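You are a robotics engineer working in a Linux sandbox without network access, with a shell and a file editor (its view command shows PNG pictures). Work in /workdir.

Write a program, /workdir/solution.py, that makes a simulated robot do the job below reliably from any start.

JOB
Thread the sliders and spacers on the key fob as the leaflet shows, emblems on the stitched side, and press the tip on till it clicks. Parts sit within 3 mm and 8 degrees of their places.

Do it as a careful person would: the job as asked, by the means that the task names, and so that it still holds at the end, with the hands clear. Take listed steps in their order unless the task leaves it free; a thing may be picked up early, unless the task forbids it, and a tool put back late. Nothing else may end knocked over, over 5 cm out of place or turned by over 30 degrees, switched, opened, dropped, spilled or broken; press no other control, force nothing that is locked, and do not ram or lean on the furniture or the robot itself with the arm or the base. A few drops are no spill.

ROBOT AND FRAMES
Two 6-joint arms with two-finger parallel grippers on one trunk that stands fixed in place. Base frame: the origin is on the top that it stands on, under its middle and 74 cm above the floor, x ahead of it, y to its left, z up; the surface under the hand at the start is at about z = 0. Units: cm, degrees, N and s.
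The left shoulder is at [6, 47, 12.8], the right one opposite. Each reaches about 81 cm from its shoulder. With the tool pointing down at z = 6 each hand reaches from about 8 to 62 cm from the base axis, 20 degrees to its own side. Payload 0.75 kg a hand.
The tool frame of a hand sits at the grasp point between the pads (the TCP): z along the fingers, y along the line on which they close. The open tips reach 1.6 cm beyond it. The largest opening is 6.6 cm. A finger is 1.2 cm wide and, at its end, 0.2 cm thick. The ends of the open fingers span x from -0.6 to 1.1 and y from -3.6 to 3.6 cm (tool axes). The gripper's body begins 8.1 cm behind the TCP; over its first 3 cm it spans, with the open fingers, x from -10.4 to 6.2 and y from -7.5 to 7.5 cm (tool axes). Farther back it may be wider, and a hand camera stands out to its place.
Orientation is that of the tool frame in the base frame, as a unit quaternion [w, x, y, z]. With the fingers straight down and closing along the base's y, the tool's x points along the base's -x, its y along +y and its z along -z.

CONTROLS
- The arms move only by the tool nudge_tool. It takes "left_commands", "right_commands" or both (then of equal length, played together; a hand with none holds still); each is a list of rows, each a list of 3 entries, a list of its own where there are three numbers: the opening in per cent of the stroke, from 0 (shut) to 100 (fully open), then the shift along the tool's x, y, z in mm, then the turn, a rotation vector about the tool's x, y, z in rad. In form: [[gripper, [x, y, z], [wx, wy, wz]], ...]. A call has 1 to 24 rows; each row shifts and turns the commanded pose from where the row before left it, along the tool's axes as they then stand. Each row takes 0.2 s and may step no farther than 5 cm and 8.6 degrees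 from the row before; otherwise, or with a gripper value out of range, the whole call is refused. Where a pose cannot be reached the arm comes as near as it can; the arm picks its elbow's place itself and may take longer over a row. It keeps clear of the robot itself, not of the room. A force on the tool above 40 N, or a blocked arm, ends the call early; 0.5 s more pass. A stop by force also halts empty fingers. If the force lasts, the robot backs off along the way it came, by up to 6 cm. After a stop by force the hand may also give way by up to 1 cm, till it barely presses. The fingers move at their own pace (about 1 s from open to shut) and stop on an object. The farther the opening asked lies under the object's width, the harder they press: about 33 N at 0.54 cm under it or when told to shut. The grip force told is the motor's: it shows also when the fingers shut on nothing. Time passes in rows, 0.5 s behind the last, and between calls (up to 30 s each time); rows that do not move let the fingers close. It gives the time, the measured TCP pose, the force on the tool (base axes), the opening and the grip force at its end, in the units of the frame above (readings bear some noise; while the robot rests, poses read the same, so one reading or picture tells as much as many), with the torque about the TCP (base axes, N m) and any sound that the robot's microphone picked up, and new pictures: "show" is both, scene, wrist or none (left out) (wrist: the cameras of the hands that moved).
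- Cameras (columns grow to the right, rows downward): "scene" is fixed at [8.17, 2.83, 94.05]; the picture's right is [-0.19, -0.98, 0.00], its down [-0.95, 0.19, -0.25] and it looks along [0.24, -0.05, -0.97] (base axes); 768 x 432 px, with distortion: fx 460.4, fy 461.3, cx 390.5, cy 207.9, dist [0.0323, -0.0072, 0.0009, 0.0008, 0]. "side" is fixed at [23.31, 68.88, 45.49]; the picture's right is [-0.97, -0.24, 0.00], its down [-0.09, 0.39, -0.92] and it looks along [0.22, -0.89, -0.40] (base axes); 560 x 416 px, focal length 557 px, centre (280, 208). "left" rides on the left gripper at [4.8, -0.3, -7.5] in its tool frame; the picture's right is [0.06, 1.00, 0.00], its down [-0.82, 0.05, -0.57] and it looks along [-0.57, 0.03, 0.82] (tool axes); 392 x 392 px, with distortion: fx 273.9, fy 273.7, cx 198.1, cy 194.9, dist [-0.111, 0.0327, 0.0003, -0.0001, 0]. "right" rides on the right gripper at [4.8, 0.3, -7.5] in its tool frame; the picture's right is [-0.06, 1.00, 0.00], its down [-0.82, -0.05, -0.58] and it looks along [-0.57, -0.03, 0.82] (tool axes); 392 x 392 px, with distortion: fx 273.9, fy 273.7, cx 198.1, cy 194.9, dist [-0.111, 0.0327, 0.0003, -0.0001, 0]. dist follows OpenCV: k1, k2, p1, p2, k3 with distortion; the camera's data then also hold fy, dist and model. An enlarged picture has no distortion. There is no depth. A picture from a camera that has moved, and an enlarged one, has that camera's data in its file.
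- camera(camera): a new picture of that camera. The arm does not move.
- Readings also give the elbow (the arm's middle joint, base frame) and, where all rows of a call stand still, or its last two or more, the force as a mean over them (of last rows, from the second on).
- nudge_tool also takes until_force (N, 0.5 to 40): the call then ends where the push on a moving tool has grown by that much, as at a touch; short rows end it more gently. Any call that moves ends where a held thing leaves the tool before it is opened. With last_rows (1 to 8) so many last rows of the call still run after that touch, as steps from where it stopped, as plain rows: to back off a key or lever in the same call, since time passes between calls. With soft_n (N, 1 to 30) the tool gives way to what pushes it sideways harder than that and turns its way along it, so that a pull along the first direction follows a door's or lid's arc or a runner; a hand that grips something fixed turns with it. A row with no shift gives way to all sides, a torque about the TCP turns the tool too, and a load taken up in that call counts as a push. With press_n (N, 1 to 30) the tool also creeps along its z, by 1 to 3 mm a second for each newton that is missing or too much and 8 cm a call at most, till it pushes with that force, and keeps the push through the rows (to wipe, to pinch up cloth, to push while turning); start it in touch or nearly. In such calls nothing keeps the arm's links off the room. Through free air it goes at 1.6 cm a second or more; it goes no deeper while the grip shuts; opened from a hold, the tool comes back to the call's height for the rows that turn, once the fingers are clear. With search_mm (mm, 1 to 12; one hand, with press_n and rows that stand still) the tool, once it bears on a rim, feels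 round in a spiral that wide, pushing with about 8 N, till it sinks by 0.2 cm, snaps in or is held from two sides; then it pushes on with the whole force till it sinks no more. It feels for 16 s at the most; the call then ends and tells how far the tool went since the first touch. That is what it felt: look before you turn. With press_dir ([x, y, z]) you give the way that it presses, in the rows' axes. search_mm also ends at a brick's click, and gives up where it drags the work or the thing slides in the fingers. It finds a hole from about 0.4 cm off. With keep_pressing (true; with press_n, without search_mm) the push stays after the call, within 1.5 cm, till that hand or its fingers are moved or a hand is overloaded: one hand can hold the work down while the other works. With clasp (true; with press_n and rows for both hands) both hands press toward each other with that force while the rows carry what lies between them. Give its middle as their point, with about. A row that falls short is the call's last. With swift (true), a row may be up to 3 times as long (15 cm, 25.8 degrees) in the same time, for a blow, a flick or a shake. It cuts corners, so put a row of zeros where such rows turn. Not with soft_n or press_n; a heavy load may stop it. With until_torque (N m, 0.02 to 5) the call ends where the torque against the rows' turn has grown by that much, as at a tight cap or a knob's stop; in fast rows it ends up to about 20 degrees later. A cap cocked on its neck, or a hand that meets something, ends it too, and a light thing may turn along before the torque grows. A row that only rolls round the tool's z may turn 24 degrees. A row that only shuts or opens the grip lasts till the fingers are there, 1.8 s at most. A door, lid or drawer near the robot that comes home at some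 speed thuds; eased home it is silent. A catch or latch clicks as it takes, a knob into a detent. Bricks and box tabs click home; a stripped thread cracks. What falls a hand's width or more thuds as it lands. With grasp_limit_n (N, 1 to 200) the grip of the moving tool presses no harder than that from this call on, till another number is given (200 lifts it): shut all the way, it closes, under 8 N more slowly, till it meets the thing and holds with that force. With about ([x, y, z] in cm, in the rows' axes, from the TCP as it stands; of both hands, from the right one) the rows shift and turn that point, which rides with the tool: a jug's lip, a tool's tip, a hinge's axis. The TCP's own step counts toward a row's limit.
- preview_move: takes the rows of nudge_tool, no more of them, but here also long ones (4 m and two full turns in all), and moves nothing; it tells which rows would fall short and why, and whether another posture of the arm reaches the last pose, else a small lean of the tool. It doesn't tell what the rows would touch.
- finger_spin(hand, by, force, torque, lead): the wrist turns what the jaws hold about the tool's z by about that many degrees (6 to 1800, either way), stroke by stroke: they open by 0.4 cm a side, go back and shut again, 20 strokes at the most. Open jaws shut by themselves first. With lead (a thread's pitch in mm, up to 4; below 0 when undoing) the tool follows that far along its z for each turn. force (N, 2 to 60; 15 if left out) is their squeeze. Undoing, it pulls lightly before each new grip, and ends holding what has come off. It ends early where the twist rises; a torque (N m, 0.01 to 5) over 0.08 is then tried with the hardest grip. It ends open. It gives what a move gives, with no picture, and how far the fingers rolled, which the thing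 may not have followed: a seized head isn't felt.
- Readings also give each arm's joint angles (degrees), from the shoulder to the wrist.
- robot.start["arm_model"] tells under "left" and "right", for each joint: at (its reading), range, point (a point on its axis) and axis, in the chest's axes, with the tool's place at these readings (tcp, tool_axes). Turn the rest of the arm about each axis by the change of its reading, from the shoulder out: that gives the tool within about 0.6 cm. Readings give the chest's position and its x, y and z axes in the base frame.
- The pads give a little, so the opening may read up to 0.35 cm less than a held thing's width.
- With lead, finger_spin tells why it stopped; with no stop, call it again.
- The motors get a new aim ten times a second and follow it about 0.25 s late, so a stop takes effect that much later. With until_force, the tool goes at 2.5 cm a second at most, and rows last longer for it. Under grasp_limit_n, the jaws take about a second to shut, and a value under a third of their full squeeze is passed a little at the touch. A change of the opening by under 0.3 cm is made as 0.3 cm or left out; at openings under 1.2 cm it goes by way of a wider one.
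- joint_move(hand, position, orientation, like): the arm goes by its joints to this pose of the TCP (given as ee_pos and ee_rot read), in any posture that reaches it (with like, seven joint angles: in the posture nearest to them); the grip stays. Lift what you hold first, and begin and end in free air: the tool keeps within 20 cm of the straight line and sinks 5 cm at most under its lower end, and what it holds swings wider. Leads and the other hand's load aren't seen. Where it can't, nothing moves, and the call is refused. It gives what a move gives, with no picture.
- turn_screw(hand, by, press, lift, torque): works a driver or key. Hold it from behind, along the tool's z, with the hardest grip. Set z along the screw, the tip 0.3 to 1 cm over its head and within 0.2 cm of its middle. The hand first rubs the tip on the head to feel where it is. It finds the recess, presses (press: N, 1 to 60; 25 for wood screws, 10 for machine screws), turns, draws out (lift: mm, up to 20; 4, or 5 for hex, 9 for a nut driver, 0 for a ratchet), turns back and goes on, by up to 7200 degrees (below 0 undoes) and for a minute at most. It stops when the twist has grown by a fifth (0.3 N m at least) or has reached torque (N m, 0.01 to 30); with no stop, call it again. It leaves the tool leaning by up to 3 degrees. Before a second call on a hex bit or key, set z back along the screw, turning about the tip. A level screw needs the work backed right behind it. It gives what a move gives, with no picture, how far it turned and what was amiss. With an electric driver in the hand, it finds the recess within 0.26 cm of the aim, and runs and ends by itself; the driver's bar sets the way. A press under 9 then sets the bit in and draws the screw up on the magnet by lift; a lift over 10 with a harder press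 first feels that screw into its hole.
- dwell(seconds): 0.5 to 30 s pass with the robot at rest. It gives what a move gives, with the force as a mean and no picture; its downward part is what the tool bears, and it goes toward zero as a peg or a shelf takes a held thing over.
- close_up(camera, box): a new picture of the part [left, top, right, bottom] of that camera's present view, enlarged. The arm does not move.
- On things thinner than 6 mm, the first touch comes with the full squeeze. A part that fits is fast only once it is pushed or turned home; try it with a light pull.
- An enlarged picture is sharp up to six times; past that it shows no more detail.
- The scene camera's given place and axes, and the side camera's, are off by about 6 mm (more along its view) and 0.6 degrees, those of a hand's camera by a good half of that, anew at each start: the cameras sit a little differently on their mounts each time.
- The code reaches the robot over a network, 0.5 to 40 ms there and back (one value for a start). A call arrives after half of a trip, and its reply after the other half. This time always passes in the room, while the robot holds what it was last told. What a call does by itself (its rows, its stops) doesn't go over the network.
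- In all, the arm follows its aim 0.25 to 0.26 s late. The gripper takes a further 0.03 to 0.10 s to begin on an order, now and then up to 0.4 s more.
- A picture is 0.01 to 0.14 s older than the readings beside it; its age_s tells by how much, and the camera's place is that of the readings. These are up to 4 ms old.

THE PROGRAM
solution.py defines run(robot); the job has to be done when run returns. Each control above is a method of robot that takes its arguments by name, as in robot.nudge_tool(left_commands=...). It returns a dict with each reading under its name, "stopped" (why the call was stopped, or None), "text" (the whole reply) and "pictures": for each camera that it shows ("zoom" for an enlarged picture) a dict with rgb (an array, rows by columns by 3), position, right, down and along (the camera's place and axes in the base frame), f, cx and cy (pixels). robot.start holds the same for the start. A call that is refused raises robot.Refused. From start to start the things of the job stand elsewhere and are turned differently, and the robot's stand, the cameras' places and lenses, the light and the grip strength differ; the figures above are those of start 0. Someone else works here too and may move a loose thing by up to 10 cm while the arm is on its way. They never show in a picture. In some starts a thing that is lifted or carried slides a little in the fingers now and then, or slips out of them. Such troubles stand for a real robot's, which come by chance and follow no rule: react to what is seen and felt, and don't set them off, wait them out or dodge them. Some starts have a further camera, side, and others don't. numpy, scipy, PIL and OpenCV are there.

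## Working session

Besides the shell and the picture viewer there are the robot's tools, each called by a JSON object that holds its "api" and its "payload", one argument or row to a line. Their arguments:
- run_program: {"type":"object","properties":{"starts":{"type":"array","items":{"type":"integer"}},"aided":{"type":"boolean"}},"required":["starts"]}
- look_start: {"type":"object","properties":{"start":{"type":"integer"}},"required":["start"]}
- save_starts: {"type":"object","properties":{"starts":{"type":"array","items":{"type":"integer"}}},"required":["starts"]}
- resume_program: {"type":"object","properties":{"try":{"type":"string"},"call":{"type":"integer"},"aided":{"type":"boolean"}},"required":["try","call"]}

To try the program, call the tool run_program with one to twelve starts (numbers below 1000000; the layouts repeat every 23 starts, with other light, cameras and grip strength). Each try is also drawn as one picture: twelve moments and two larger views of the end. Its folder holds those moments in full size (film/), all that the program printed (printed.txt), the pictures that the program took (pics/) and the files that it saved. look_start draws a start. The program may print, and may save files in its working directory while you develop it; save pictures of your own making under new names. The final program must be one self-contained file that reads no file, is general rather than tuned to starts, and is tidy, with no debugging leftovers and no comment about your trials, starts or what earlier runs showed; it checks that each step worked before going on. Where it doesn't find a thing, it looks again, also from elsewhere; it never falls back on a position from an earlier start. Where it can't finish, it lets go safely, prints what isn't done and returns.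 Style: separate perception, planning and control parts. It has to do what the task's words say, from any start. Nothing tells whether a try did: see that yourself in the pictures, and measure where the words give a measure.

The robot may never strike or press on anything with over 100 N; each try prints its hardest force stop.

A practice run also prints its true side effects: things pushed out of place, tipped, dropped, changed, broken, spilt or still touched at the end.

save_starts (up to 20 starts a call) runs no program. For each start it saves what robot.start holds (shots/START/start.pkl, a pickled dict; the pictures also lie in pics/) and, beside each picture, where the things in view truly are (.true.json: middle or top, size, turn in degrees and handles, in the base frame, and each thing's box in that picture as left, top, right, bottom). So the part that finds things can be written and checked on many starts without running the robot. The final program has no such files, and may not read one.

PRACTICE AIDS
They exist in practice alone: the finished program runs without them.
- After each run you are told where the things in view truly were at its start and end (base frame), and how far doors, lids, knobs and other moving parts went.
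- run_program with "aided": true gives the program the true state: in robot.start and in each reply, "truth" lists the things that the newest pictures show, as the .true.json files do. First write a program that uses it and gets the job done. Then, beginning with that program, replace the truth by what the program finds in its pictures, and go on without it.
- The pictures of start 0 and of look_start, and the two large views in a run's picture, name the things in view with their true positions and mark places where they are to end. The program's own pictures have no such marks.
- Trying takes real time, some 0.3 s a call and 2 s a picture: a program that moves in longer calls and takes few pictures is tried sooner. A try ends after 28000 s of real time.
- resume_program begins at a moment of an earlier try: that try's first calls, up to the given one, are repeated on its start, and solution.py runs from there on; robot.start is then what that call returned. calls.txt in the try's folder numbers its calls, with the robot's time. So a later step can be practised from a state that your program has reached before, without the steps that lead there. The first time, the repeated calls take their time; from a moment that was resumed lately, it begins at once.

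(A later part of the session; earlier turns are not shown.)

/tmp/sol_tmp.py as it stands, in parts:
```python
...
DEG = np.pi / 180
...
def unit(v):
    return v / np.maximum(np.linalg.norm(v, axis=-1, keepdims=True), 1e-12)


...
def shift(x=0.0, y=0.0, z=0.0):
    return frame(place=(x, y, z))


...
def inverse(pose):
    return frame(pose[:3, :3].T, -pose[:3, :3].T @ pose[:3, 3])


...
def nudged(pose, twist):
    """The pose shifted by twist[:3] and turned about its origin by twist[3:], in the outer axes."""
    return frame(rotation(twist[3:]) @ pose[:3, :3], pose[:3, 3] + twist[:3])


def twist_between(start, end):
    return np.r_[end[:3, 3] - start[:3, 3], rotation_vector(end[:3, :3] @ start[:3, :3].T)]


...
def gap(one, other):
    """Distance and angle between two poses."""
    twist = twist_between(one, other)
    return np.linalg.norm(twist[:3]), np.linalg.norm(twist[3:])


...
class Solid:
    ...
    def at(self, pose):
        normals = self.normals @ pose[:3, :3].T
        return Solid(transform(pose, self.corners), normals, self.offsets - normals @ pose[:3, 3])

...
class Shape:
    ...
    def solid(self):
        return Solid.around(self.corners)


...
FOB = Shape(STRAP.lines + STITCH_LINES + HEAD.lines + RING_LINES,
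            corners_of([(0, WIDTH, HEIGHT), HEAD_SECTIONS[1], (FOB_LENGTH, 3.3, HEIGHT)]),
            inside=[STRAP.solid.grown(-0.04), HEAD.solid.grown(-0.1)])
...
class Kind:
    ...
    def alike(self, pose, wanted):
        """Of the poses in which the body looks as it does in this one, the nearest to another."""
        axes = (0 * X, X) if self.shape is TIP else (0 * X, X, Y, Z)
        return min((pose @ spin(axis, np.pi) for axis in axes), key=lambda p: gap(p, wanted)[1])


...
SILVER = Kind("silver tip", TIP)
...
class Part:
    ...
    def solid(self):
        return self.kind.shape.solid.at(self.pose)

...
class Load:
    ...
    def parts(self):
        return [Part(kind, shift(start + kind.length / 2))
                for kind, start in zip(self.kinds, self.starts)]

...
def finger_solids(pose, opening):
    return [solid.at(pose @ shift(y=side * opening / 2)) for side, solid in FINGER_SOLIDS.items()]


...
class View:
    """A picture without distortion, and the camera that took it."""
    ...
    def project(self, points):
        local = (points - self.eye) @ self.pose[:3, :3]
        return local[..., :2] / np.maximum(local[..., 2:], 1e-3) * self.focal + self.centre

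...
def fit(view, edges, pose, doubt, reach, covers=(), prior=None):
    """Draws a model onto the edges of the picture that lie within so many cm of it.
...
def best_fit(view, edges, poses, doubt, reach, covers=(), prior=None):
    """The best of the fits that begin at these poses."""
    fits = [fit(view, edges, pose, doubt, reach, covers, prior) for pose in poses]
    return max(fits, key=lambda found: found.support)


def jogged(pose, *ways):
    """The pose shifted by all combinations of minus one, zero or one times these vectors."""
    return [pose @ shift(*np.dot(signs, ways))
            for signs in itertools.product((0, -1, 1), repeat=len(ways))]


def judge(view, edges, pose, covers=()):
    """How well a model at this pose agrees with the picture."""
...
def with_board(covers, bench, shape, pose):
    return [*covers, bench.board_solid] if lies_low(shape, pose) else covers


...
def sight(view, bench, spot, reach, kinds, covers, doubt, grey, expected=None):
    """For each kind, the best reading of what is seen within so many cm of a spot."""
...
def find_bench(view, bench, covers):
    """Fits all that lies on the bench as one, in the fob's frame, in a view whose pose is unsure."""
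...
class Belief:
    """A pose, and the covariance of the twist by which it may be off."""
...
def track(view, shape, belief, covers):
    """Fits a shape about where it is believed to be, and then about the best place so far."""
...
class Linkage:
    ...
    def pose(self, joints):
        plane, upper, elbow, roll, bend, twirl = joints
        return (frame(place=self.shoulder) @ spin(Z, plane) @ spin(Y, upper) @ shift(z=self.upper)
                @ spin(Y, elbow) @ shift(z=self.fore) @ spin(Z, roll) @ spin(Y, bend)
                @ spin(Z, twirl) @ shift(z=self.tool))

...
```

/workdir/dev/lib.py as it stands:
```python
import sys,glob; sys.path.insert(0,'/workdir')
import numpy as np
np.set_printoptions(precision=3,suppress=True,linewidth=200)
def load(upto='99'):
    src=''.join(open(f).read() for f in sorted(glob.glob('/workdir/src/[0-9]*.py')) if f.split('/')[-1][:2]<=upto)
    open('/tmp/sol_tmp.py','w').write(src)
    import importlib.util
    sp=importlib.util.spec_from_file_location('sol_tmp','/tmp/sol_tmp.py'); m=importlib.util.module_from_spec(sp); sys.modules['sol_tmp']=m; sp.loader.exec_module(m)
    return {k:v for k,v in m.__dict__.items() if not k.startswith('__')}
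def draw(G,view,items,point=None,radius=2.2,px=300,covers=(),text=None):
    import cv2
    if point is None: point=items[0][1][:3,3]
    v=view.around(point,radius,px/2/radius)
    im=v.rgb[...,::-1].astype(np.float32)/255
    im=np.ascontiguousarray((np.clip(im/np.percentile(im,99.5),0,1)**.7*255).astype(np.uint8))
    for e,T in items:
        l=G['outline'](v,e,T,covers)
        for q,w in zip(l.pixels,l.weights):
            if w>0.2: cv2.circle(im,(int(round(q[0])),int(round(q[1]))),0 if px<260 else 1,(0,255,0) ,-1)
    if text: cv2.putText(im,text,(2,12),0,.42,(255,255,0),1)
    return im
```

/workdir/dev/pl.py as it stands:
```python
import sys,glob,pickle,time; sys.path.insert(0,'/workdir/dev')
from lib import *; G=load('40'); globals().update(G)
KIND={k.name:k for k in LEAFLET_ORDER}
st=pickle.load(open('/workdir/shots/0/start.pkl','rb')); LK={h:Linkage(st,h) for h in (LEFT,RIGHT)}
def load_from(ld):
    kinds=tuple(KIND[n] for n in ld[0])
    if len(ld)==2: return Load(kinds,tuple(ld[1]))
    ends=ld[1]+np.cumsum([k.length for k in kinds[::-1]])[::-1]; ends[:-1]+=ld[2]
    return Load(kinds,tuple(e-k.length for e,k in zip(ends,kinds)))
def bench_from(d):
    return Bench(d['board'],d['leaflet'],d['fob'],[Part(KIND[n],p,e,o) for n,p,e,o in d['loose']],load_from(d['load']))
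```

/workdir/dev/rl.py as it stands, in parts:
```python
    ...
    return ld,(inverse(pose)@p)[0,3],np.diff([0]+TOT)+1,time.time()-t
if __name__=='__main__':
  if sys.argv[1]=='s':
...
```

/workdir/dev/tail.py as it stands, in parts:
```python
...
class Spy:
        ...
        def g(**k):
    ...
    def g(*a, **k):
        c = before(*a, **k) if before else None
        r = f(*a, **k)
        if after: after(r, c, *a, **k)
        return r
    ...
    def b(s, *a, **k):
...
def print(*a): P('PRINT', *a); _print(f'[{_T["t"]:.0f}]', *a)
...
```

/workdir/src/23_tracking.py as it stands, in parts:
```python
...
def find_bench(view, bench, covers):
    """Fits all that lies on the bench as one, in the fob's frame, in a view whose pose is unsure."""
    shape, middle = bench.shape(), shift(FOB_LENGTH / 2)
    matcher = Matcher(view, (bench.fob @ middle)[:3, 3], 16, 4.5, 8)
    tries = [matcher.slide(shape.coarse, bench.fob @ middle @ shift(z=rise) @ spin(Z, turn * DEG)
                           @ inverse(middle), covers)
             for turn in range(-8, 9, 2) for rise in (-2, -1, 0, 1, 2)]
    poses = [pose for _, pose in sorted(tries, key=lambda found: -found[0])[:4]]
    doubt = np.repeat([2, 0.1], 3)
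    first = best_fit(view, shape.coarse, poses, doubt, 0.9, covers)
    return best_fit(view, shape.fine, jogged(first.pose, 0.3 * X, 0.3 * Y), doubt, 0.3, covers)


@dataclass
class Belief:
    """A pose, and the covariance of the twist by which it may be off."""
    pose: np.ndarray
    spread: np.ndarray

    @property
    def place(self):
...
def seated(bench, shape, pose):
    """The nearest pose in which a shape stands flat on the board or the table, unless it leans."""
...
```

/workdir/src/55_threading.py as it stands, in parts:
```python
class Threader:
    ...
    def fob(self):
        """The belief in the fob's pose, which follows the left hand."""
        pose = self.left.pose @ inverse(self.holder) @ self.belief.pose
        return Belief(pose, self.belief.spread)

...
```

View /workdir/v/a.png

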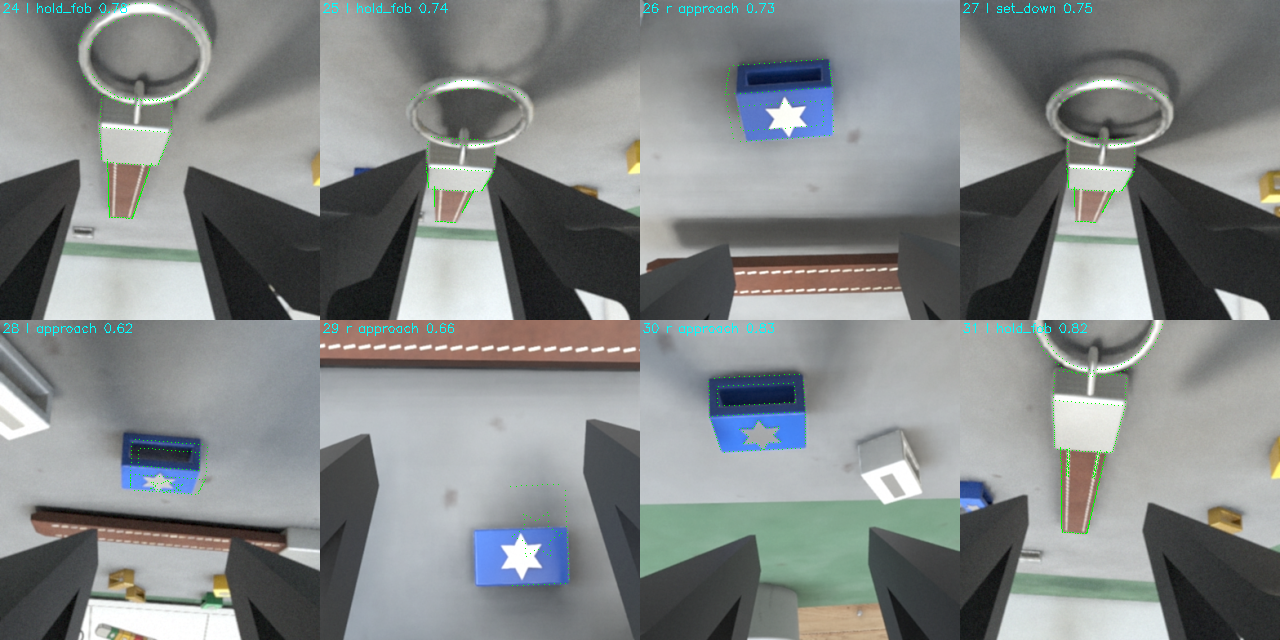

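```bash
cd /workdir/dev; cat > mklooks.py <<'EOF'
from pl import *
import os,re
cal=[]; par=[]
for d in sorted(glob.glob('/workdir/runs/0*_start*')):
    if int(d.split('/')[-1][:3])<int(sys.argv[1]) or not os.path.exists(d+'/log.pkl'): continue
    L=pickle.load(open(d+'/log.pkl','rb')); run=d.split('/')[-1]
    ev=L['events']
    cidx={n for t,n,s in ev if s.startswith('bench from above')}
    for i,l in enumerate(L['looks']):
        if i+1 in cidx:
            l=dict(l); l['run']=run; l['i']=i+1; l['view']=(cv2.imencode('.png',l['view'][0])[1],*l['view'][1:]); l.pop('draw'); cal.append(l)
pickle.dump(cal,open('/workdir/dev/cals.pkl','wb')); print(len(cal))
EOF
OMP_NUM_THREADS=1 python3 mklooks.py 18
cat > cb.py <<'EOF'
from pl import *
def wide(view,bench,covers,first):
    shape=bench.shape(); doubt=np.repeat([2,.1],3)
    return best_fit(view, shape.fine, jogged(first, 0.5 * X, 0.3 * Y, 1.2*Z), doubt, 0.3, covers)
for l in pickle.load(open('cals.pkl','rb'))[int(sys.argv[1])::2]:
    v=l['view']; view=View(cv2.imdecode(v[0],1),*v[1:]); b=bench_from(l['bench'])
    covers=finger_solids(view.pose@inverse(l['mount']),l['op'])
    t=time.time(); f=find_bench(view,b,covers); t1=time.time(); g=wide(view,b,covers,f.pose); t2=time.time()
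    mid=shift(9)
    print(l['run'],l['i'],l['h'][0],'share %.2f %.2f support %.1f %.1f'%(f.share,g.share,f.support,g.support),'fobshare %.2f'%judge(view,b.load.fob.fine,g.pose,covers).share,twist_between(b.fob@mid,f.pose@mid)[:3].round(2),twist_between(f.pose@mid,g.pose@mid)[:3].round(2),'sd',np.sqrt(np.diag(g.noise))[:3].round(2),'%.1f %.1f'%(t1-t,t2-t1),'***' if g.support>f.support+1.5 else '',flush=True)
EOF
export OMP_NUM_THREADS=1; (python3 cb.py 0 > /tmp/a0 2>&1 & sleep 2; python3 cb.py 1 > /tmp/a1 2>&1; wait); sort -k1,1 -k2,2n /tmp/a0 /tmp/a1 | sed 's/_start/_/' | cut -c1-150
```

```text
130
018_1 3 l share 0.87 0.87 support 43.6 43.6 fobshare 0.89 [ 1.3  -0.32 -0.46] [-0. -0.  0.] sd [0.02 0.03 0.14] 0.6 1.1 
018_1 19 r share 0.88 0.88 support 65.5 65.3 fobshare 0.92 [-0.   -0.66  0.34] [-0.01 -0.   -0.  ] sd [0.01 0.02 0.05] 0.7 1.3 
018_10 3 l share 0.89 0.89 support 51.4 51.4 fobshare 0.91 [ 1.16  0.14 -0.21] [ 0.  0. -0.] sd [0.02 0.02 0.13] 0.7 1.2 
018_10 7 r share 0.80 0.80 support 53.0 53.0 fobshare 0.83 [-0.21  1.35  0.28] [-0. -0.  0.] sd [0.02 0.02 0.04] 0.7 1.3 
018_12 3 l share 0.88 0.88 support 58.6 59.0 fobshare 0.89 [-1.19 -0.78  0.01] [ 0. -0.  0.] sd [0.02 0.02 0.08] 0.7 1.3 
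018_12 22 r share 0.85 0.85 support 52.6 52.7 fobshare 0.91 [-0.79 -0.44 -0.65] [-0.    0.   -0.01] sd [0.02 0.03 0.06] 0.7 1.2 
018_7 3 l share 0.89 0.89 support 53.9 53.9 fobshare 0.88 [-2.1   1.07  0.28] [ 0. -0.  0.] sd [0.02 0.03 0.09] 0.6 1.2 
018_7 7 r share 0.84 0.84 support 57.9 57.9 fobshare 0.88 [-1.37 -0.51 -0.55] [0. 0. 0.] sd [0.01 0.03 0.04] 0.7 1.3 
019_230 3 r share 0.87 0.87 support 40.7 40.9 fobshare 0.91 [ 0.78 -0.74 -0.21] [ 0. -0. -0.] sd [0.02 0.03 0.04] 0.6 1.0 
019_230 19 l share 0.75 0.79 support 41.8 47.4 fobshare 0.75 [ 1.1  -0.34  0.61] [-0.   -0.2  -0.38] sd [0.02 0.08 0.07] 0.6 1.2 ***
019_232 3 l share 0.86 0.86 support 59.6 59.5 fobshare 0.87 [ 0.36  1.36 -0.42] [ 0. -0. -0.] sd [0.02 0.03 0.06] 0.6 1.2 
019_232 8 r share 0.85 0.85 support 47.8 47.9 fobshare 0.87 [-0.39  0.85 -0.05] [-0. -0.  0.] sd [0.02 0.03 0.04] 0.6 1.1 
019_233 3 l share 0.82 0.82 support 50.0 49.9 fobshare 0.81 [-0.68 -0.42  0.26] [0. 0. 0.] sd [0.02 0.02 0.08] 0.6 1.2 
019_233 25 r share 0.84 0.84 support 72.2 72.0 fobshare 0.90 [-0.67 -1.31  0.4 ] [-0.01 -0.01 -0.03] sd [0.01 0.02 0.04] 0.7 1.4 
019_234 3 l share 0.83 0.83 support 50.9 50.7 fobshare 0.83 [-0.66 -0.7  -0.07] [ 0. -0. -0.] sd [0.02 0.02 0.1 ] 0.6 1.2 
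019_234 13 r share 0.83 0.83 support 50.2 49.3 fobshare 0.88 [ 0.11 -1.28 -0.45] [ 0.    0.04 -0.11] sd [0.02 0.03 0.05] 0.6 1.2 
019_235 3 l share 0.88 0.88 support 54.1 54.1 fobshare 0.90 [-1.12 -0.94  0.52] [-0. -0. -0.] sd [0.02 0.07 0.07] 0.6 1.2 
019_235 10 r share 0.88 0.88 support 62.7 62.6 fobshare 0.89 [-0.54 -1.05 -0.  ] [-0. -0. -0.] sd [0.01 0.02 0.04] 0.7 1.4 
019_236 3 l share 0.77 0.83 support 36.9 42.1 fobshare 0.80 [-0.29 -0.73 -0.25] [ 0.17 -0.19  0.77] sd [0.02 0.03 0.11] 0.6 1.2 ***
019_236 25 r share 0.77 0.77 support 35.6 35.6 fobshare 0.82 [ 0.9   0.23 -0.28] [ 0. -0.  0.] sd [0.02 0.03 0.07] 0.8 1.2 
020_238 3 l share 0.89 0.89 support 60.1 60.5 fobshare 0.87 [-0.56 -2.05  0.61] [ 0.01 -0.01 -0.01] sd [0.02 0.02 0.09] 0.7 1.3 
020_238 22 r share 0.83 0.82 support 51.1 50.3 fobshare 0.86 [ 0.51 -1.77 -0.39] [0.01 0.05 0.01] sd [0.02 0.02 0.06] 0.8 1.4 
020_239 3 l share 0.85 0.85 support 47.0 47.1 fobshare 0.87 [-1.33 -0.13 -0.15] [-0. -0. -0.] sd [0.02 0.02 0.09] 0.6 1.2 
020_239 25 r share 0.80 0.80 support 41.1 41.3 fobshare 0.82 [-1.27 -0.86 -0.5 ] [ 0. -0.  0.] sd [0.02 0.02 0.05] 0.7 1.3 
020_241 3 l share 0.88 0.88 support 48.3 48.3 fobshare 0.90 [ 1.25  1.09 -0.33] [ 0. -0.  0.] sd [0.02 0.03 0.09] 0.6 1.1 
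020_241 7 r share 0.90 0.90 support 53.9 53.9 fobshare 0.94 [0.68 0.86 0.13] [ 0. -0.  0.] sd [0.02 0.03 0.04] 0.7 1.2 
020_243 3 l share 0.78 0.87 support 33.2 39.6 fobshare 0.89 [-1.46  2.26 -0.89] [ 0.05 -0.28  0.54] sd [0.02 0.03 0.15] 0.6 1.2 ***
020_243 7 r share 0.82 0.82 support 48.4 48.6 fobshare 0.86 [-1.92  2.27  0.6 ] [ 0.  0. -0.] sd [0.02 0.02 0.04] 0.7 1.3 
020_244 3 l share 0.91 0.91 support 42.9 42.9 fobshare 0.88 [-0.99  0.23 -0.05] [-0.  0. -0.] sd [0.02 0.03 0.13] 0.6 1.2 
020_244 16 r share 0.79 0.79 support 40.6 40.8 fobshare 0.82 [-0.08 -0.6  -0.74] [ 0.   -0.    0.02] sd [0.02 0.04 0.08] 0.7 1.3 
020_245 3 r share 0.78 0.78 support 48.7 49.3 fobshare 0.81 [ 0.89  0.83 -0.09] [ 0.   -0.01  0.04] sd [0.01 0.03 0.04] 0.7 1.3 
020_245 10 l share 0.79 0.80 support 53.7 52.3 fobshare 0.85 [ 1.21  0.88 -0.58] [ 0.01 -0.14 -0.02] sd [0.02 0.05 0.06] 0.7 1.4 
020_246 3 l share 0.87 0.87 support 53.3 53.1 fobshare 0.90 [-0.52  0.01  0.07] [-0. -0. -0.] sd [0.02 0.03 0.11] 0.7 1.3 
020_246 16 r share 0.85 0.85 support 65.8 65.7 fobshare 0.83 [ 0.42 -2.04 -1.27] [0.01 0.01 0.03] sd [0.01 0.03 0.05] 0.8 1.4 
020_247 3 l share 0.82 0.82 support 50.5 54.8 fobshare 0.86 [-1.17 -0.7  -0.28] [-0.01 -0.02  0.14] sd [0.02 0.03 0.11] 0.7 1.4 ***
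020_247 13 r share 0.75 0.75 support 44.6 44.4 fobshare 0.86 [-0.73 -0.4   0.37] [-0.    0.    0.01] sd [0.02 0.02 0.03] 0.7 1.3 
020_248 3 l share 0.87 0.87 support 55.3 55.2 fobshare 0.89 [ 0.25 -1.69 -0.1 ] [ 0. -0. -0.] sd [0.02 0.02 0.1 ] 0.7 1.3 
020_248 10 r share 0.81 0.81 support 51.2 51.1 fobshare 0.86 [-0.37 -1.58 -0.08] [-0. -0.  0.] sd [0.02 0.02 0.04] 0.7 1.3 
020_249 3 r share 0.82 0.85 support 51.9 52.8 fobshare 0.83 [-0.67 -0.18  0.38] [-0.02 -0.   -0.02] sd [0.01 0.03 0.03] 0.7 1.3 
020_249 7 l share 0.86 0.86 support 44.6 44.6 fobshare 0.85 [-1.12 -0.06  0.16] [-0. -0.  0.] sd [0.02 0.03 0.09] 0.6 1.1 
020_250 3 l share 0.85 0.85 support 49.4 49.5 fobshare 0.81 [0.59 0.38 0.19] [-0.  0.  0.] sd [0.02 0.03 0.09] 0.7 1.2 
020_250 22 r share 0.52 0.52 support 12.2 12.0 fobshare 0.19 [ 0.52  1.24 -0.  ] [ 0.  0. -0.] sd [0.03 0.03 0.05] 0.6 1.2 
020_250 23 r share 0.86 0.86 support 54.8 54.8 fobshare 0.86 [ 0.47  0.8  -0.19] [-0. -0. -0.] sd [0.02 0.02 0.05] 0.7 1.3 
020_251 3 l share 0.86 0.86 support 54.9 54.8 fobshare 0.86 [-0.42 -0.27 -0.01] [ 0.  0. -0.] sd [0.02 0.03 0.1 ] 0.6 1.2 
020_251 19 r share 0.80 0.80 support 40.3 40.1 fobshare 0.84 [-0.35  0.35  0.62] [-0.   -0.    0.01] sd [0.02 0.03 0.05] 0.6 1.2 
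021_248 3 l share 0.86 0.86 support 54.5 54.5 fobshare 0.88 [ 0.12 -1.71 -0.16] [-0.  0. -0.] sd [0.02 0.02 0.11] 0.6 1.2 
021_248 7 r share 0.82 0.82 support 52.4 52.9 fobshare 0.89 [-0.27 -1.6  -0.02] [ 0.02  0.   -0.04] sd [0.02 0.02 0.04] 0.6 1.2 
021_252 3 l share 0.84 0.84 support 46.4 46.4 fobshare 0.85 [0.14 1.88 0.11] [ 0. -0.  0.] sd [0.02 0.03 0.12] 0.6 1.1 
021_252 23 r share 0.81 0.81 support 58.1 58.3 fobshare 0.83 [ 0.24  1.2  -0.22] [-0. -0. -0.] sd [0.01 0.02 0.03] 0.7 1.3 
021_254 3 l share 0.79 0.83 support 39.2 41.8 fobshare 0.90 [-0.17  1.4  -0.47] [ 0.02 -0.18  0.85] sd [0.02 0.03 0.15] 0.6 1.1 ***
021_254 19 r share 0.81 0.81 support 52.5 52.5 fobshare 0.86 [-1.23  1.13  0.32] [ 0. -0.  0.] sd [0.01 0.02 0.04] 0.7 1.3 
021_260 3 l share 0.91 0.91 support 55.5 55.6 fobshare 0.94 [-1.25  1.13  0.2 ] [-0.  0. -0.] sd [0.02 0.03 0.09] 0.6 1.1 
021_260 19 r share 0.74 0.74 support 49.1 49.2 fobshare 0.83 [-0.56 -0.48 -0.36] [0.   0.01 0.  ] sd [0.01 0.03 0.05] 0.7 1.3 
021_263 3 l share 0.84 0.84 support 44.4 44.4 fobshare 0.85 [ 0.58  0.24 -0.2 ] [-0. -0.  0.] sd [0.02 0.02 0.13] 0.7 1.2 
021_263 17 r share 0.80 0.80 support 59.8 59.3 fobshare 0.85 [-0.55  1.46  0.56] [ 0.01 -0.    0.03] sd [0.01 0.02 0.04] 0.7 1.4 
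021_265 3 l share 0.82 0.85 support 55.1 54.7 fobshare 0.85 [-0.58 -0.22  0.04] [-0.16  0.04  0.06] sd [0.02 0.02 0.08] 0.7 1.3 
021_265 22 r share 0.74 0.74 support 41.9 42.0 fobshare 0.85 [-0.24  0.05 -0.49] [-0. -0.  0.] sd [0.02 0.03 0.04] 0.7 1.3 
021_270 3 l share 0.82 0.82 support 54.9 54.8 fobshare 0.84 [-0.72 -0.09  0.21] [0. 0. 0.] sd [0.02 0.03 0.1 ] 0.7 1.4 
021_270 13 r share 0.81 0.80 support 52.6 52.0 fobshare 0.89 [-0.17  0.42  0.6 ] [-0.   -0.01 -0.07] sd [0.02 0.02 0.05] 0.7 1.4 
021_271 3 l share 0.83 0.83 support 52.3 52.3 fobshare 0.88 [ 0.18  0.24 -0.06] [-0.01  0.01  0.  ] sd [0.02 0.03 0.04] 0.7 1.3 
021_271 10 r share 0.77 0.77 support 49.6 49.5 fobshare 0.85 [-0.12  0.47  0.06] [-0.  0.  0.] sd [0.02 0.02 0.04] 0.7 1.3 
022_300 4 r share 0.82 0.82 support 38.5 38.5 fobshare 0.78 [-0.68 -0.16  0.54] [ 0. -0.  0.] sd [0.02 0.06 0.17] 0.6 1.1 
022_300 10 l share 0.86 0.86 support 38.2 38.2 fobshare 0.89 [-0.52  0.04 -0.87] [-0.   -0.   -0.01] sd [0.02 0.03 0.15] 0.6 1.1 
022_300 111 r share 0.79 0.79 support 34.5 34.5 fobshare 0.78 [ 0.45 -0.43 -0.07] [-0. -0.  0.] sd [0.02 0.04 0.19] 0.6 1.1 
022_300 118 l share 0.90 0.90 support 44.8 44.8 fobshare 0.89 [-0.08 -0.03  0.05] [-0.  0.  0.] sd [0.02 0.01 0.15] 0.6 1.1 
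022_300 132 r share 0.79 0.79 support 34.9 34.9 fobshare 0.77 [0.02 0.13 0.01] [-0.  0.  0.] sd [0.02 0.04 0.16] 0.6 1.2 
022_300 139 l share 0.89 0.89 support 44.1 44.1 fobshare 0.88 [ 0.08 -0.02 -0.13] [-0. -0.  0.] sd [0.02 0.01 0.15] 0.6 1.1 
022_300 151 r share 0.72 0.72 support 40.9 40.7 fobshare 0.66 [-0.07 -0.55  0.44] [-0.    0.01  0.01] sd [0.03 0.02 0.14] 0.7 1.3 
022_300 152 r share 0.78 0.78 support 36.8 36.9 fobshare 0.81 [ 0.1  -0.11 -0.37] [-0.   -0.02  0.03] sd [0.02 0.04 0.11] 0.6 1.2 
022_300 158 l share 0.85 0.85 support 45.7 45.7 fobshare 0.92 [-1.32  0.62  0.16] [ 0. -0.  0.] sd [0.02 0.02 0.06] 0.6 1.2 
022_300 162 r share 0.81 0.81 support 39.3 39.4 fobshare 0.83 [-0.   -0.07  0.03] [-0.  0. -0.] sd [0.02 0.04 0.1 ] 0.6 1.2 
022_300 166 l share 0.87 0.87 support 43.9 43.9 fobshare 0.90 [-0.    0.07 -0.08] [ 0. -0.  0.] sd [0.02 0.02 0.07] 0.6 1.1 
022_300 169 r share 0.76 0.76 support 34.5 34.8 fobshare 0.79 [-0.79  0.26  0.05] [-0.01 -0.13  0.15] sd [0.02 0.04 0.11] 0.6 1.2 
022_300 173 l share 0.87 0.87 support 43.1 43.1 fobshare 0.90 [ 0.01  0.04 -0.04] [ 0. -0. -0.] sd [0.02 0.02 0.07] 0.6 1.1 
022_300 177 r share 0.78 0.78 support 39.3 39.4 fobshare 0.82 [ 0.28 -0.11  0.04] [ 0.   -0.02  0.04] sd [0.02 0.04 0.1 ] 0.6 1.2 
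022_300 184 l share 0.87 0.82 support 39.7 39.9 fobshare 0.83 [ 0.01 -0.13  0.46] [ 0.04 -0.01 -0.09] sd [0.02 0.02 0.09] 0.6 1.1 
022_300 193 r share 0.78 0.78 support 41.6 41.6 fobshare 0.82 [-0.09  0.12  0.43] [-0.  0. -0.] sd [0.02 0.04 0.1 ] 0.7 1.2 
022_300 197 l share 0.87 0.87 support 44.7 44.7 fobshare 0.88 [ 0.33 -0.35  0.17] [-0.  0. -0.] sd [0.02 0.02 0.12] 0.6 1.2 
022_302 4 r share 0.89 0.89 support 45.7 45.9 fobshare 0.94 [-0.28 -0.97  0.43] [-0.01  0.   -0.  ] sd [0.02 0.02 0.05] 0.5 1.0 
022_302 10 l share 0.84 0.84 support 51.3 51.4 fobshare 0.94 [-0.26 -0.15  0.3 ] [0.   0.   0.01] sd [0.02 0.03 0.09] 0.7 1.3 
022_302 93 r share 0.85 0.85 support 35.4 35.4 fobshare 0.83 [ 0.51 -0.58  0.34] [-0. -0. -0.] sd [0.03 0.08 0.11] 0.6 1.2 
022_302 94 l share 0.95 0.95 support 48.4 48.4 fobshare 0.95 [-0.    0.28 -0.01] [0. 0. 0.] sd [0.02 0.02 0.12] 0.6 1.2 
022_302 123 r share 0.84 0.84 support 39.9 39.9 fobshare 0.83 [ 0.04 -0.11  0.11] [ 0.   -0.01  0.01] sd [0.03 0.08 0.11] 0.6 1.2 
022_302 124 l share 0.94 0.94 support 45.7 45.7 fobshare 0.94 [0.04 0.05 0.04] [-0. -0. -0.] sd [0.03 0.02 0.14] 0.6 1.1 
022_304 4 r share 0.83 0.83 support 36.7 36.5 fobshare 0.89 [ 0.26 -0.54 -0.16] [ 0.    0.   -0.01] sd [0.02 0.03 0.06] 0.6 1.0 
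022_304 11 l share 0.65 0.65 support 31.9 31.8 fobshare 0.75 [-0.55 -0.61  0.22] [ 0. -0. -0.] sd [0.02 0.08 0.08] 0.7 1.3 
022_304 67 r share 0.81 0.81 support 49.8 49.8 fobshare 0.81 [ 1.68 -1.23 -0.05] [0. 0. 0.] sd [0.02 0.02 0.04] 0.7 1.3 
022_304 77 l share 0.75 0.75 support 46.0 45.8 fobshare 0.76 [ 0.03 -0.16 -0.03] [ 0.03 -0.08 -0.08] sd [0.02 0.06 0.05] 0.7 1.4 
022_304 88 r share 0.87 0.83 support 25.6 26.1 fobshare 0.82 [0.06 0.36 0.04] [ 0.31 -0.06  0.07] sd [0.04 0.11 0.28] 0.5 1.0 
022_304 96 l share 0.86 0.86 support 32.2 32.3 fobshare 0.85 [-0.08  0.39  0.  ] [-0. -0. -0.] sd [0.02 0.03 0.2 ] 0.6 1.1 
022_304 128 r share 0.78 0.77 support 27.7 27.6 fobshare 0.76 [ 0.1  -0.14  0.08] [ 0. -0.  0.] sd [0.03 0.03 0.1 ] 0.6 1.0 
022_304 135 r share 0.76 0.76 support 26.7 26.5 fobshare 0.74 [ 0.01 -0.05 -0.01] [ 0.03  0.02 -0.03] sd [0.03 0.04 0.1 ] 0.6 1.0 
022_304 145 l share 0.79 0.79 support 25.9 25.8 fobshare 0.78 [-0.03  0.   -0.04] [-0. -0. -0.] sd [0.03 0.03 0.17] 0.6 1.0 
022_304 156 r share 0.81 0.81 support 44.6 44.3 fobshare 0.79 [-0.03 -0.19 -0.14] [-0. -0. -0.] sd [0.02 0.02 0.05] 0.6 1.2 
022_304 166 l share 0.80 0.80 support 31.6 31.7 fobshare 0.77 [ 0.02  0.03 -0.04] [-0.  0. -0.] sd [0.02 0.02 0.1 ] 0.6 1.1 
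022_304 177 r share 0.77 0.77 support 27.7 27.7 fobshare 0.76 [ 0.04  0.21 -0.  ] [0. 0. 0.] sd [0.03 0.04 0.1 ] 0.5 1.0 
022_304 189 r share 0.76 0.76 support 25.9 24.8 fobshare 0.75 [ 0.29 -0.56  0.1 ] [ 0.05  0.   -0.03] sd [0.03 0.04 0.12] 0.6 1.0 
022_304 196 r share 0.78 0.77 support 26.5 26.3 fobshare 0.76 [-0.    0.23  0.04] [ 0.05  0.01 -0.02] sd [0.03 0.04 0.11] 0.6 1.0 
022_304 203 r share 0.76 0.76 support 25.7 25.8 fobshare 0.75 [ 0.04 -0.   -0.01] [0. 0. 0.] sd [0.03 0.04 0.1 ] 0.6 1.0 
022_304 210 r share 0.78 0.78 support 27.0 27.0 fobshare 0.77 [-0.    0.04 -0.01] [-0.   -0.   -0.01] sd [0.03 0.04 0.1 ] 0.6 1.0 
022_306 4 r share 0.89 0.89 support 63.6 63.5 fobshare 0.89 [ 0.24  1.41 -0.54] [-0.    0.    0.01] sd [0.02 0.03 0.04] 0.6 1.2 
022_306 10 l share 0.75 0.76 support 37.8 38.2 fobshare 0.86 [-0.71  3.12  0.14] [-0.   -0.01  0.01] sd [0.02 0.03 0.1 ] 0.6 1.2 
022_306 76 r share 0.88 0.88 support 41.5 41.5 fobshare 0.84 [ 1.53 -0.79  0.08] [ 0.  0. -0.] sd [0.02 0.02 0.08] 0.6 1.2 
022_306 80 r share 0.81 0.81 support 40.6 40.6 fobshare 0.73 [ 0.06 -0.    0.06] [ 0. -0.  0.] sd [0.02 0.02 0.07] 0.7 1.2 
022_306 84 r share 0.81 0.81 support 40.8 40.8 fobshare 0.73 [ 0.02 -0.   -0.01] [-0. -0.  0.] sd [0.02 0.02 0.07] 0.7 1.2 
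022_306 88 r share 0.81 0.80 support 40.6 40.3 fobshare 0.72 [-0.03 -0.01 -0.01] [-0.02  0.   -0.01] sd [0.02 0.02 0.07] 0.6 1.2 
022_306 91 r share 0.80 0.80 support 40.3 40.3 fobshare 0.73 [0.02 0.02 0.02] [ 0. -0.  0.] sd [0.02 0.02 0.07] 0.7 1.2 
022_306 95 r share 0.80 0.80 support 40.5 40.5 fobshare 0.73 [-0.03 -0.01 -0.03] [-0. -0.  0.] sd [0.02 0.02 0.07] 0.7 1.2 
022_306 99 r share 0.81 0.81 support 41.3 41.3 fobshare 0.74 [-0.02 -0.02  0.01] [-0. -0.  0.] sd [0.02 0.02 0.07] 0.7 1.2 
022_306 102 r share 0.80 0.80 support 39.8 39.8 fobshare 0.72 [-0.   -0.01 -0.01] [ 0. -0.  0.] sd [0.02 0.02 0.07] 0.6 1.2 
022_308 4 r share 0.86 0.86 support 48.9 48.9 fobshare 0.83 [ 0.68 -0.36 -0.76] [-0.  0. -0.] sd [0.02 0.03 0.09] 0.6 1.2 
022_308 12 l share 0.81 0.82 support 46.1 46.2 fobshare 0.87 [ 0.76  0.07 -0.33] [ 0. -0.  0.] sd [0.02 0.03 0.11] 0.6 1.2 
022_308 76 r share 0.84 0.84 support 36.6 36.7 fobshare 0.81 [ 1.36 -1.08 -0.04] [0. 0. 0.] sd [0.03 0.02 0.05] 0.6 1.2 
022_308 80 r share 0.81 0.81 support 36.9 36.9 fobshare 0.77 [-0.05 -0.06 -0.  ] [ 0.  0. -0.] sd [0.03 0.02 0.05] 0.6 1.2 
022_308 84 r share 0.80 0.80 support 36.7 36.6 fobshare 0.77 [ 0.05  0.02 -0.01] [ 0. -0.  0.] sd [0.03 0.02 0.05] 0.6 1.2 
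022_308 88 r share 0.82 0.82 support 38.2 37.9 fobshare 0.77 [-0.02  0.    0.02] [ 0. -0.  0.] sd [0.03 0.02 0.05] 0.6 1.2 
022_308 92 r share 0.82 0.82 support 38.1 38.1 fobshare 0.77 [ 0.01 -0.05  0.01] [ 0.  0. -0.] sd [0.03 0.02 0.05] 0.7 1.2 
022_308 96 r share 0.80 0.81 support 36.9 36.9 fobshare 0.76 [-0.01  0.04 -0.01] [0. 0. 0.] sd [0.03 0.02 0.05] 0.7 1.2 
022_308 100 r share 0.80 0.79 support 36.0 35.9 fobshare 0.77 [ 0.02 -0.01 -0.  ] [-0. -0.  0.] sd [0.03 0.02 0.05] 0.6 1.1 
022_308 104 r share 0.81 0.80 support 36.9 36.8 fobshare 0.78 [-0.01  0.01  0.01] [ 0. -0.  0.] sd [0.03 0.02 0.05] 0.6 1.2 
022_310 4 r share 0.86 0.86 support 44.3 44.3 fobshare 0.90 [-0.68  0.47  0.09] [-0. -0. -0.] sd [0.02 0.03 0.04] 0.6 1.1 
022_310 19 l share 0.77 0.77 support 39.5 39.5 fobshare 0.88 [-0.16  1.25 -1.51] [-0.  0. -0.] sd [0.02 0.03 0.12] 0.7 1.3 
022_310 21 l share 0.85 0.85 support 46.2 46.2 fobshare 0.90 [-0.14 -0.46  1.04] [ 0. -0. -0.] sd [0.02 0.02 0.07] 0.7 1.3 
022_310 37 r share 0.76 0.76 support 36.3 36.2 fobshare 0.82 [ 0.86 -0.32 -0.23] [ 0.   -0.01  0.01] sd [0.02 0.03 0.09] 0.7 1.2 
022_312 4 r share 0.84 0.84 support 44.6 44.5 fobshare 0.90 [ 0.86 -0.11  0.39] [ 0.  0. -0.] sd [0.02 0.03 0.05] 0.6 1.1 
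022_312 11 l share 0.84 0.84 support 44.4 44.4 fobshare 0.83 [ 1.33 -0.44 -0.3 ] [-0. -0.  0.] sd [0.02 0.03 0.13] 0.6 1.1 
022_314 4 r share 0.90 0.90 support 55.6 55.7 fobshare 0.92 [ 0.71 -0.35 -0.13] [ 0.  0. -0.] sd [0.01 0.03 0.05] 0.6 1.1 
022_314 10 l share 0.83 0.83 support 51.8 51.5 fobshare 0.93 [ 0.93 -0.13 -0.31] [-0.   -0.01 -0.01] sd [0.02 0.06 0.07] 0.7 1.2 
022_314 26 r share 0.85 0.85 support 64.2 64.2 fobshare 0.92 [ 1.56 -1.19  0.12] [-0. -0. -0.] sd [0.01 0.02 0.04] 0.7 1.4 
022_314 33 l share 0.87 0.87 support 71.0 70.9 fobshare 0.90 [-0.1  -0.17 -0.19] [-0.    0.01  0.  ] sd [0.02 0.05 0.04] 0.8 1.5 
```

```bash
cd /workdir/dev; cat > cb.py <<'EOF'
from pl import *
def shake(view,shape,found,covers,k,n,seed=0,reach=0.3):
    doubt=np.repeat([2,.1],3)
    tw=np.random.default_rng(seed).multivariate_normal(np.zeros(6),k*k*found.noise,n)
    return max([found,best_fit(view,shape.fine,[nudged(found.pose,t) for t in tw],doubt,reach,covers)],key=lambda f:f.support)
out=[]
for l in [l for l in pickle.load(open('cals.pkl','rb')) if l['run'][:3]<'022' or l['i']<40][int(sys.argv[1])::2]:
    v=l['view']; view=View(cv2.imdecode(v[0],1),*v[1:]); b=bench_from(l['bench']); shape=b.shape()
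    covers=finger_solids(view.pose@inverse(l['mount']),l['op'])
    f=find_bench(view,b,covers); t=time.time()
    R={}
    R['track8']=track(view,shape,Belief(f.pose,64*f.noise),covers); t1=time.time()
    R['shake6']=shake(view,shape,f,covers,6,16); t2=time.time()
    R['shake12']=shake(view,shape,f,covers,12,16,1)
    R['shake12w']=shake(view,shape,f,covers,12,16,2,0.6)
    best=max([f,*R.values()],key=lambda f:f.support); best=shake(view,shape,best,covers,8,20,3)
    mid=shift(9)
    print(l['run'],l['i'],l['h'][0],'%.1f'%best.support,'loss %.1f |'%(best.support-f.support),*['%.1f'%(best.support-r.support) for r in R.values()],'| dz %.2f |'%twist_between(best.pose@mid,f.pose@mid)[2],*['%.2f'%twist_between(best.pose@mid,r.pose@mid)[2] for r in R.values()],'t %.1f %.1f'%(t1-t,t2-t1),flush=True)
EOF
export OMP_NUM_THREADS=1; (python3 cb.py 0 > /tmp/a0 2>&1 & sleep 2; python3 cb.py 1 > /tmp/a1 2>&1; wait); sort -k1,1 -k2,2n /tmp/a0 /tmp/a1 | sed 's/_start/_/' | awk '$6>0.7' | cut -c1-150; wc -l /tmp/a0 /tmp/a1
```

```text
018_10 7 r 54.2 loss 1.2 | 1.2 1.1 0.0 1.2 | dz -0.12 | -0.12 -0.12 0.00 -0.12 t 1.4 0.7
018_12 3 l 60.2 loss 1.5 | 1.2 1.1 1.1 0.0 | dz -0.00 | 0.00 0.00 0.00 0.00 t 1.9 0.8
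018_12 22 r 54.3 loss 1.7 | 0.7 0.3 0.6 0.8 | dz -0.07 | 0.27 0.24 0.26 0.23 t 1.5 0.7
018_7 7 r 59.2 loss 1.3 | 0.0 0.9 0.7 0.2 | dz 0.08 | 0.00 0.11 0.11 0.00 t 1.4 0.7
019_230 19 l 51.7 loss 9.8 | 0.4 0.1 2.4 0.0 | dz 0.50 | 0.01 0.02 0.21 0.00 t 2.0 0.7
019_233 3 l 51.3 loss 1.3 | 0.3 1.3 0.1 0.0 | dz 0.01 | 0.00 0.01 -0.00 0.00 t 1.8 0.7
019_234 3 l 53.8 loss 2.9 | 0.0 0.1 0.2 0.2 | dz -0.24 | 0.00 0.01 0.00 0.00 t 2.0 0.7
019_234 13 r 51.0 loss 0.8 | 3.5 0.0 0.8 0.0 | dz -0.01 | -0.09 -0.00 -0.01 0.00 t 1.4 0.7
019_235 3 l 54.9 loss 0.8 | 0.8 0.8 0.3 0.0 | dz 0.08 | 0.08 0.08 0.20 0.00 t 1.8 0.7
019_236 3 l 46.6 loss 9.7 | 0.5 2.2 2.1 4.1 | dz -0.93 | -0.01 0.00 0.00 0.01 t 1.9 0.7
020_239 3 l 48.0 loss 1.0 | 1.0 0.4 0.9 0.9 | dz 0.00 | 0.00 0.02 0.00 0.00 t 1.9 0.7
020_239 25 r 42.6 loss 1.5 | 1.5 1.2 0.0 1.4 | dz 0.01 | 0.01 0.01 0.00 0.01 t 1.5 0.7
020_243 3 l 40.8 loss 7.6 | 1.1 0.9 0.9 1.1 | dz -0.54 | 0.00 0.00 -0.02 0.00 t 2.1 0.7
020_245 3 r 50.6 loss 1.9 | 2.6 0.8 0.0 0.8 | dz -0.04 | 0.00 -0.06 0.00 -0.06 t 1.5 0.9
020_247 3 l 58.8 loss 8.3 | 0.2 0.3 0.7 0.2 | dz -0.73 | 0.01 -0.01 -0.02 -0.00 t 2.3 0.8
020_249 3 r 52.9 loss 1.0 | 0.8 0.8 0.8 0.0 | dz 0.02 | 0.01 0.01 0.01 0.00 t 1.3 0.8
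021_248 7 r 55.1 loss 2.8 | 0.2 0.3 0.1 2.0 | dz -0.18 | -0.00 -0.02 0.01 -0.05 t 1.5 0.9
021_252 3 l 47.4 loss 1.0 | 1.1 0.1 0.1 0.2 | dz -0.10 | -0.10 0.00 0.00 0.00 t 2.4 0.8
021_254 3 l 48.1 loss 9.0 | 9.1 1.9 3.9 1.5 | dz -0.26 | -0.27 -0.01 -0.01 -0.01 t 2.3 0.8
022_300 10 l 41.9 loss 3.7 | 1.5 0.1 2.4 3.2 | dz -1.05 | -0.51 0.00 -0.51 0.38 t 2.2 0.8
022_304 4 r 38.7 loss 2.0 | 0.3 1.9 0.0 0.7 | dz 0.05 | -0.85 0.05 0.00 0.11 t 1.6 0.7
022_310 19 l 40.9 loss 1.4 | 0.2 0.9 0.4 0.0 | dz -0.44 | 0.05 -0.37 -0.02 0.00 t 2.4 0.8
022_310 37 r 37.2 loss 0.9 | 1.3 0.0 0.9 0.9 | dz -0.30 | -0.08 0.00 -0.31 -0.30 t 2.3 0.8
  41 /tmp/a0
  40 /tmp/a1
  81 total
```

```bash
cd /workdir; python3 - <<'EOF'
p='src/23_tracking.py'; s=open(p).read()
old=s[s.index('''    poses = [pose for _, pose in sorted(tries'''):s.index('@dataclass\nclass Belief')]
new='''    poses = [pose for _, pose in sorted(tries, key=lambda found: -found[0])[:4]]
    doubt, random = np.repeat([2, 0.1], 3), np.random.default_rng(0)
    first = best_fit(view, shape.coarse, poses, doubt, 0.9, covers)
    best = best_fit(view, shape.fine, jogged(first.pose, 0.3 * X, 0.3 * Y), doubt, 0.3, covers)
    for width, reach in ((12, 0.6), (12, 0.3), (6, 0.3)):
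        twists = random.multivariate_normal(np.zeros(6), width ** 2 * best.noise, 16)
        poses = [nudged(best.pose, twist) for twist in twists]
        best = max(best, best_fit(view, shape.fine, poses, doubt, reach, covers),
                   key=lambda found: found.support)
    return best


'''
s=s.replace(old,new)
s=s.replace('''    """Fits all that lies on the bench as one, in the fob's frame, in a view whose pose is unsure."""
''','''    """Fits all that lies on the bench as one, in the fob's frame, in a view whose pose is unsure.

    The last fits begin along those twists that the best one so far leaves most in doubt.
    """
''')
open(p,'w').write(s)
EOF
cd dev; cat > mkparts.py <<'EOF'
from pl import *
import os,re
par=[]
for d in sorted(glob.glob('/workdir/runs/0*_start*')):
    if int(d.split('/')[-1][:3])<19 or not os.path.exists(d+'/log.pkl'): continue
    L=pickle.load(open(d+'/log.pkl','rb')); run=d.split('/')[-1]
    for t,n,s in L['events']:
        m=re.match(r'\s+sight (\w+ \w+) merit (\S+) share (\S+)',s)
        if m:
            l=dict(L['looks'][n-1]); l.update(run=run,i=n,name=m[1],merit=float(m[2]),share=float(m[3])); l['view']=(cv2.imencode('.png',l['view'][0])[1],*l['view'][1:]); l.pop('draw'); par.append(l)
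pickle.dump(par,open('/workdir/dev/parts.pkl','wb')); print(len(par))
EOF
OMP_NUM_THREADS=1 python3 mkparts.py
cat > pd.py <<'EOF'
from pl import *
def setup(l,dz=0):
    v=l['view']; view=View(cv2.imdecode(v[0],1),shift(z=dz)@v[1],*v[2:]); b=bench_from(l['bench'])
    part=min((p for p in b.loose if p.kind.name==l['name']),key=lambda p:np.linalg.norm(view.project(p.place)-view.size/2))
    covers=finger_solids(view.pose@inverse(l['mount']),l['op'])+[p.solid for p in b.loose if p is not part]+[FOB.solid.at(b.fob)]
    return view,b,part,covers
if __name__=='__main__':
  Ls=[l for l in pickle.load(open('parts.pkl','rb')) if l['run'][:3]<'022' and l['share']>.6][int(sys.argv[1])::8]
  for l in Ls:
    row=[]
    for dz in (0,-0.8,0.8,-1.3,1.3):
        view,b,part,covers=setup(l,dz); kind=part.kind
        doubt=np.array([.25,.25,.2,.015,.015,.015])
        seen=sight(view,b,part.place,1.4,[kind],covers,2*doubt+[1,1,0,0,0,.3],np.ones(3),part.pose).get(kind)
        if seen is None: row.append((-30,9,9,9)); continue
        pose=kind.alike(seen.part.pose,part.pose); hiding=with_board(covers,b,kind.shape,seated(b,kind.shape,pose))
        f=fit(view,kind.shape.fine,pose,np.repeat([.6,.15],3),.1,hiding)
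        ray=unit(pose[:3,3]-view.eye)
        g=best_fit(view,kind.shape.fine,[shift(*d*ray)@pose for d in (0,-.6,.6,-1.2,1.2)],np.repeat([.6,.15],3),.1,hiding)
        row.append((seen.merit+20*(seen.share-(.6 if kind is SILVER else .8)),gap(pose,part.pose)[1]/DEG,f.pose[2,3]-dz-part.pose[2,3],g.pose[2,3]-dz-part.pose[2,3]))
    print(l['run'],l['i'],l['name'].split()[0],*np.round(np.ravel(row),2),flush=True)
EOF
export OMP_NUM_THREADS=1; (timeout 500 python3 pd.py 0 > /tmp/a0 2>&1 & sleep 2; timeout 500 python3 pd.py 4 > /tmp/a1 2>&1; wait); cat > pdstat.py <<'EOF'
import numpy as np
np.set_printoptions(precision=2,suppress=True,linewidth=200)
R=[l.split() for f in ('/tmp/a0','/tmp/a1') for l in open(f)]
A=np.array([r[3:] for r in R],float).reshape(len(R),5,4); print(len(R))
print('dz0: f',np.percentile(A[:,0,2],[0,5,50,95,100]),'g',np.percentile(A[:,0,3],[0,5,50,95,100]),'g-f',np.percentile(abs(A[:,0,3]-A[:,0,2]),[50,90,97,100]))
for k,dz in enumerate((0,-.8,.8,-1.3,1.3)):
    ok=A[:,k,0]>3; turned=A[:,k,1]>20
    print(dz,'accepted %.2f'%ok.mean(),'>5 %.2f'%(A[:,k,0]>5).mean(),'turned&acc %.2f'%(ok&turned).mean(),'bad f %.2f'%(ok&~turned&(abs(A[:,k,2]-A[:,0,3])>.3)).mean(),'bad g %.2f'%(ok&~turned&(abs(A[:,k,3]-A[:,0,3])>.3)).mean())
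for r,a in zip(R,A):
    if abs(a[0,3]-a[0,2])>.15: print(*r[:3],a[0])
EOF
python3 pdstat.py
```

```text
980
155
dz0: f [-0.73 -0.32  0.01  0.29  0.58] g [-1.   -0.43  0.    0.29  0.89] g-f [0.   0.05 0.41 1.17]
0 accepted 0.99 >5 0.99 turned&acc 0.00 bad f 0.05 bad g 0.00
-0.8 accepted 0.98 >5 0.95 turned&acc 0.01 bad f 0.14 bad g 0.03
0.8 accepted 0.98 >5 0.98 turned&acc 0.02 bad f 0.06 bad g 0.05
-1.3 accepted 0.65 >5 0.45 turned&acc 0.05 bad f 0.41 bad g 0.15
1.3 accepted 0.94 >5 0.90 turned&acc 0.01 bad f 0.48 bad g 0.23
019_start232 12 white [6.46 0.32 0.39 0.89]
019_start232 24 brass [12.62  7.49  0.13 -0.11]
019_start234 28 red [13.3   1.72  0.02 -0.33]
019_start236 4 brass [ 9.53  1.85  0.36 -0.81]
020_start239 7 blue [14.16  0.3   0.14 -0.2 ]
020_start250 27 brass [ 9.55  1.66  0.02 -0.85]
021_start252 36 brass [ 9.36  1.27  0.02 -1.  ]
021_start271 16 red [15.18  0.72  0.03 -0.33]
021_start263 28 blue [ 0.15 82.15 -0.25  0.63]
```

```bash
cd /workdir/dev; python3 - <<'EOF'
s=open('pd.py').read()
s=s.replace("row.append((-30,9,9,9))","row.append((-30,9,9,9,0,0))").replace("g.pose[2,3]-dz-part.pose[2,3]))","g.pose[2,3]-dz-part.pose[2,3],f.share,g.support-f.support))")
open('pd.py','w').write(s)
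EOF
export OMP_NUM_THREADS=1; (timeout 500 python3 pd.py 0 > /tmp/a0 2>&1 & sleep 2; timeout 500 python3 pd.py 4 > /tmp/a1 2>&1; wait); cat > pdstat.py <<'EOF'
import numpy as np
np.set_printoptions(precision=2,suppress=True,linewidth=200)
R=[l.split() for f in ('/tmp/a0','/tmp/a1') for l in open(f)]
A=np.array([r[3:] for r in R],float).reshape(len(R),5,6); print(len(R))
ref=np.where(A[:,0,5]>0.8,A[:,0,3],A[:,0,2])
for margin in (0,.3,.6,1,1.5,99):
  out=[]
  for k,dz in enumerate((0,-.8,.8,-1.3,1.3)):
    ok=(A[:,k,0]>3)&(A[:,k,1]<20); z=np.where(A[:,k,5]>margin,A[:,k,3],A[:,k,2])
    out.append((ok&(abs(z-ref)>.3)).mean())
  print(margin,np.array(out))
for r,a in zip(R,A):
    if abs(a[0,3]-a[0,2])>.15: print(*r[:3],a[0])
EOF
python3 pdstat.py
```

```text
155
0 [0.03 0.04 0.05 0.15 0.24]
0.3 [0.01 0.04 0.05 0.17 0.25]
0.6 [0.   0.04 0.05 0.18 0.26]
1 [0.   0.06 0.05 0.21 0.29]
1.5 [0.01 0.1  0.05 0.28 0.4 ]
99 [0.02 0.12 0.06 0.4  0.47]
019_start232 12 white [6.46 0.32 0.39 0.89 0.97 0.05]
019_start232 24 brass [12.62  7.49  0.13 -0.11  0.88  0.24]
019_start234 28 red [13.3   1.72  0.02 -0.33  0.76  0.42]
019_start236 4 brass [ 9.53  1.85  0.36 -0.81  0.93  0.2 ]
020_start239 7 blue [14.16  0.3   0.14 -0.2   0.96  0.34]
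020_start250 27 brass [ 9.55  1.66  0.02 -0.85  0.65  1.17]
021_start252 36 brass [ 9.36  1.27  0.02 -1.    0.7   1.73]
021_start271 16 red [15.18  0.72  0.03 -0.33  0.99  1.04]
021_start263 28 blue [ 0.15 82.15 -0.25  0.63  0.64  1.18]
```

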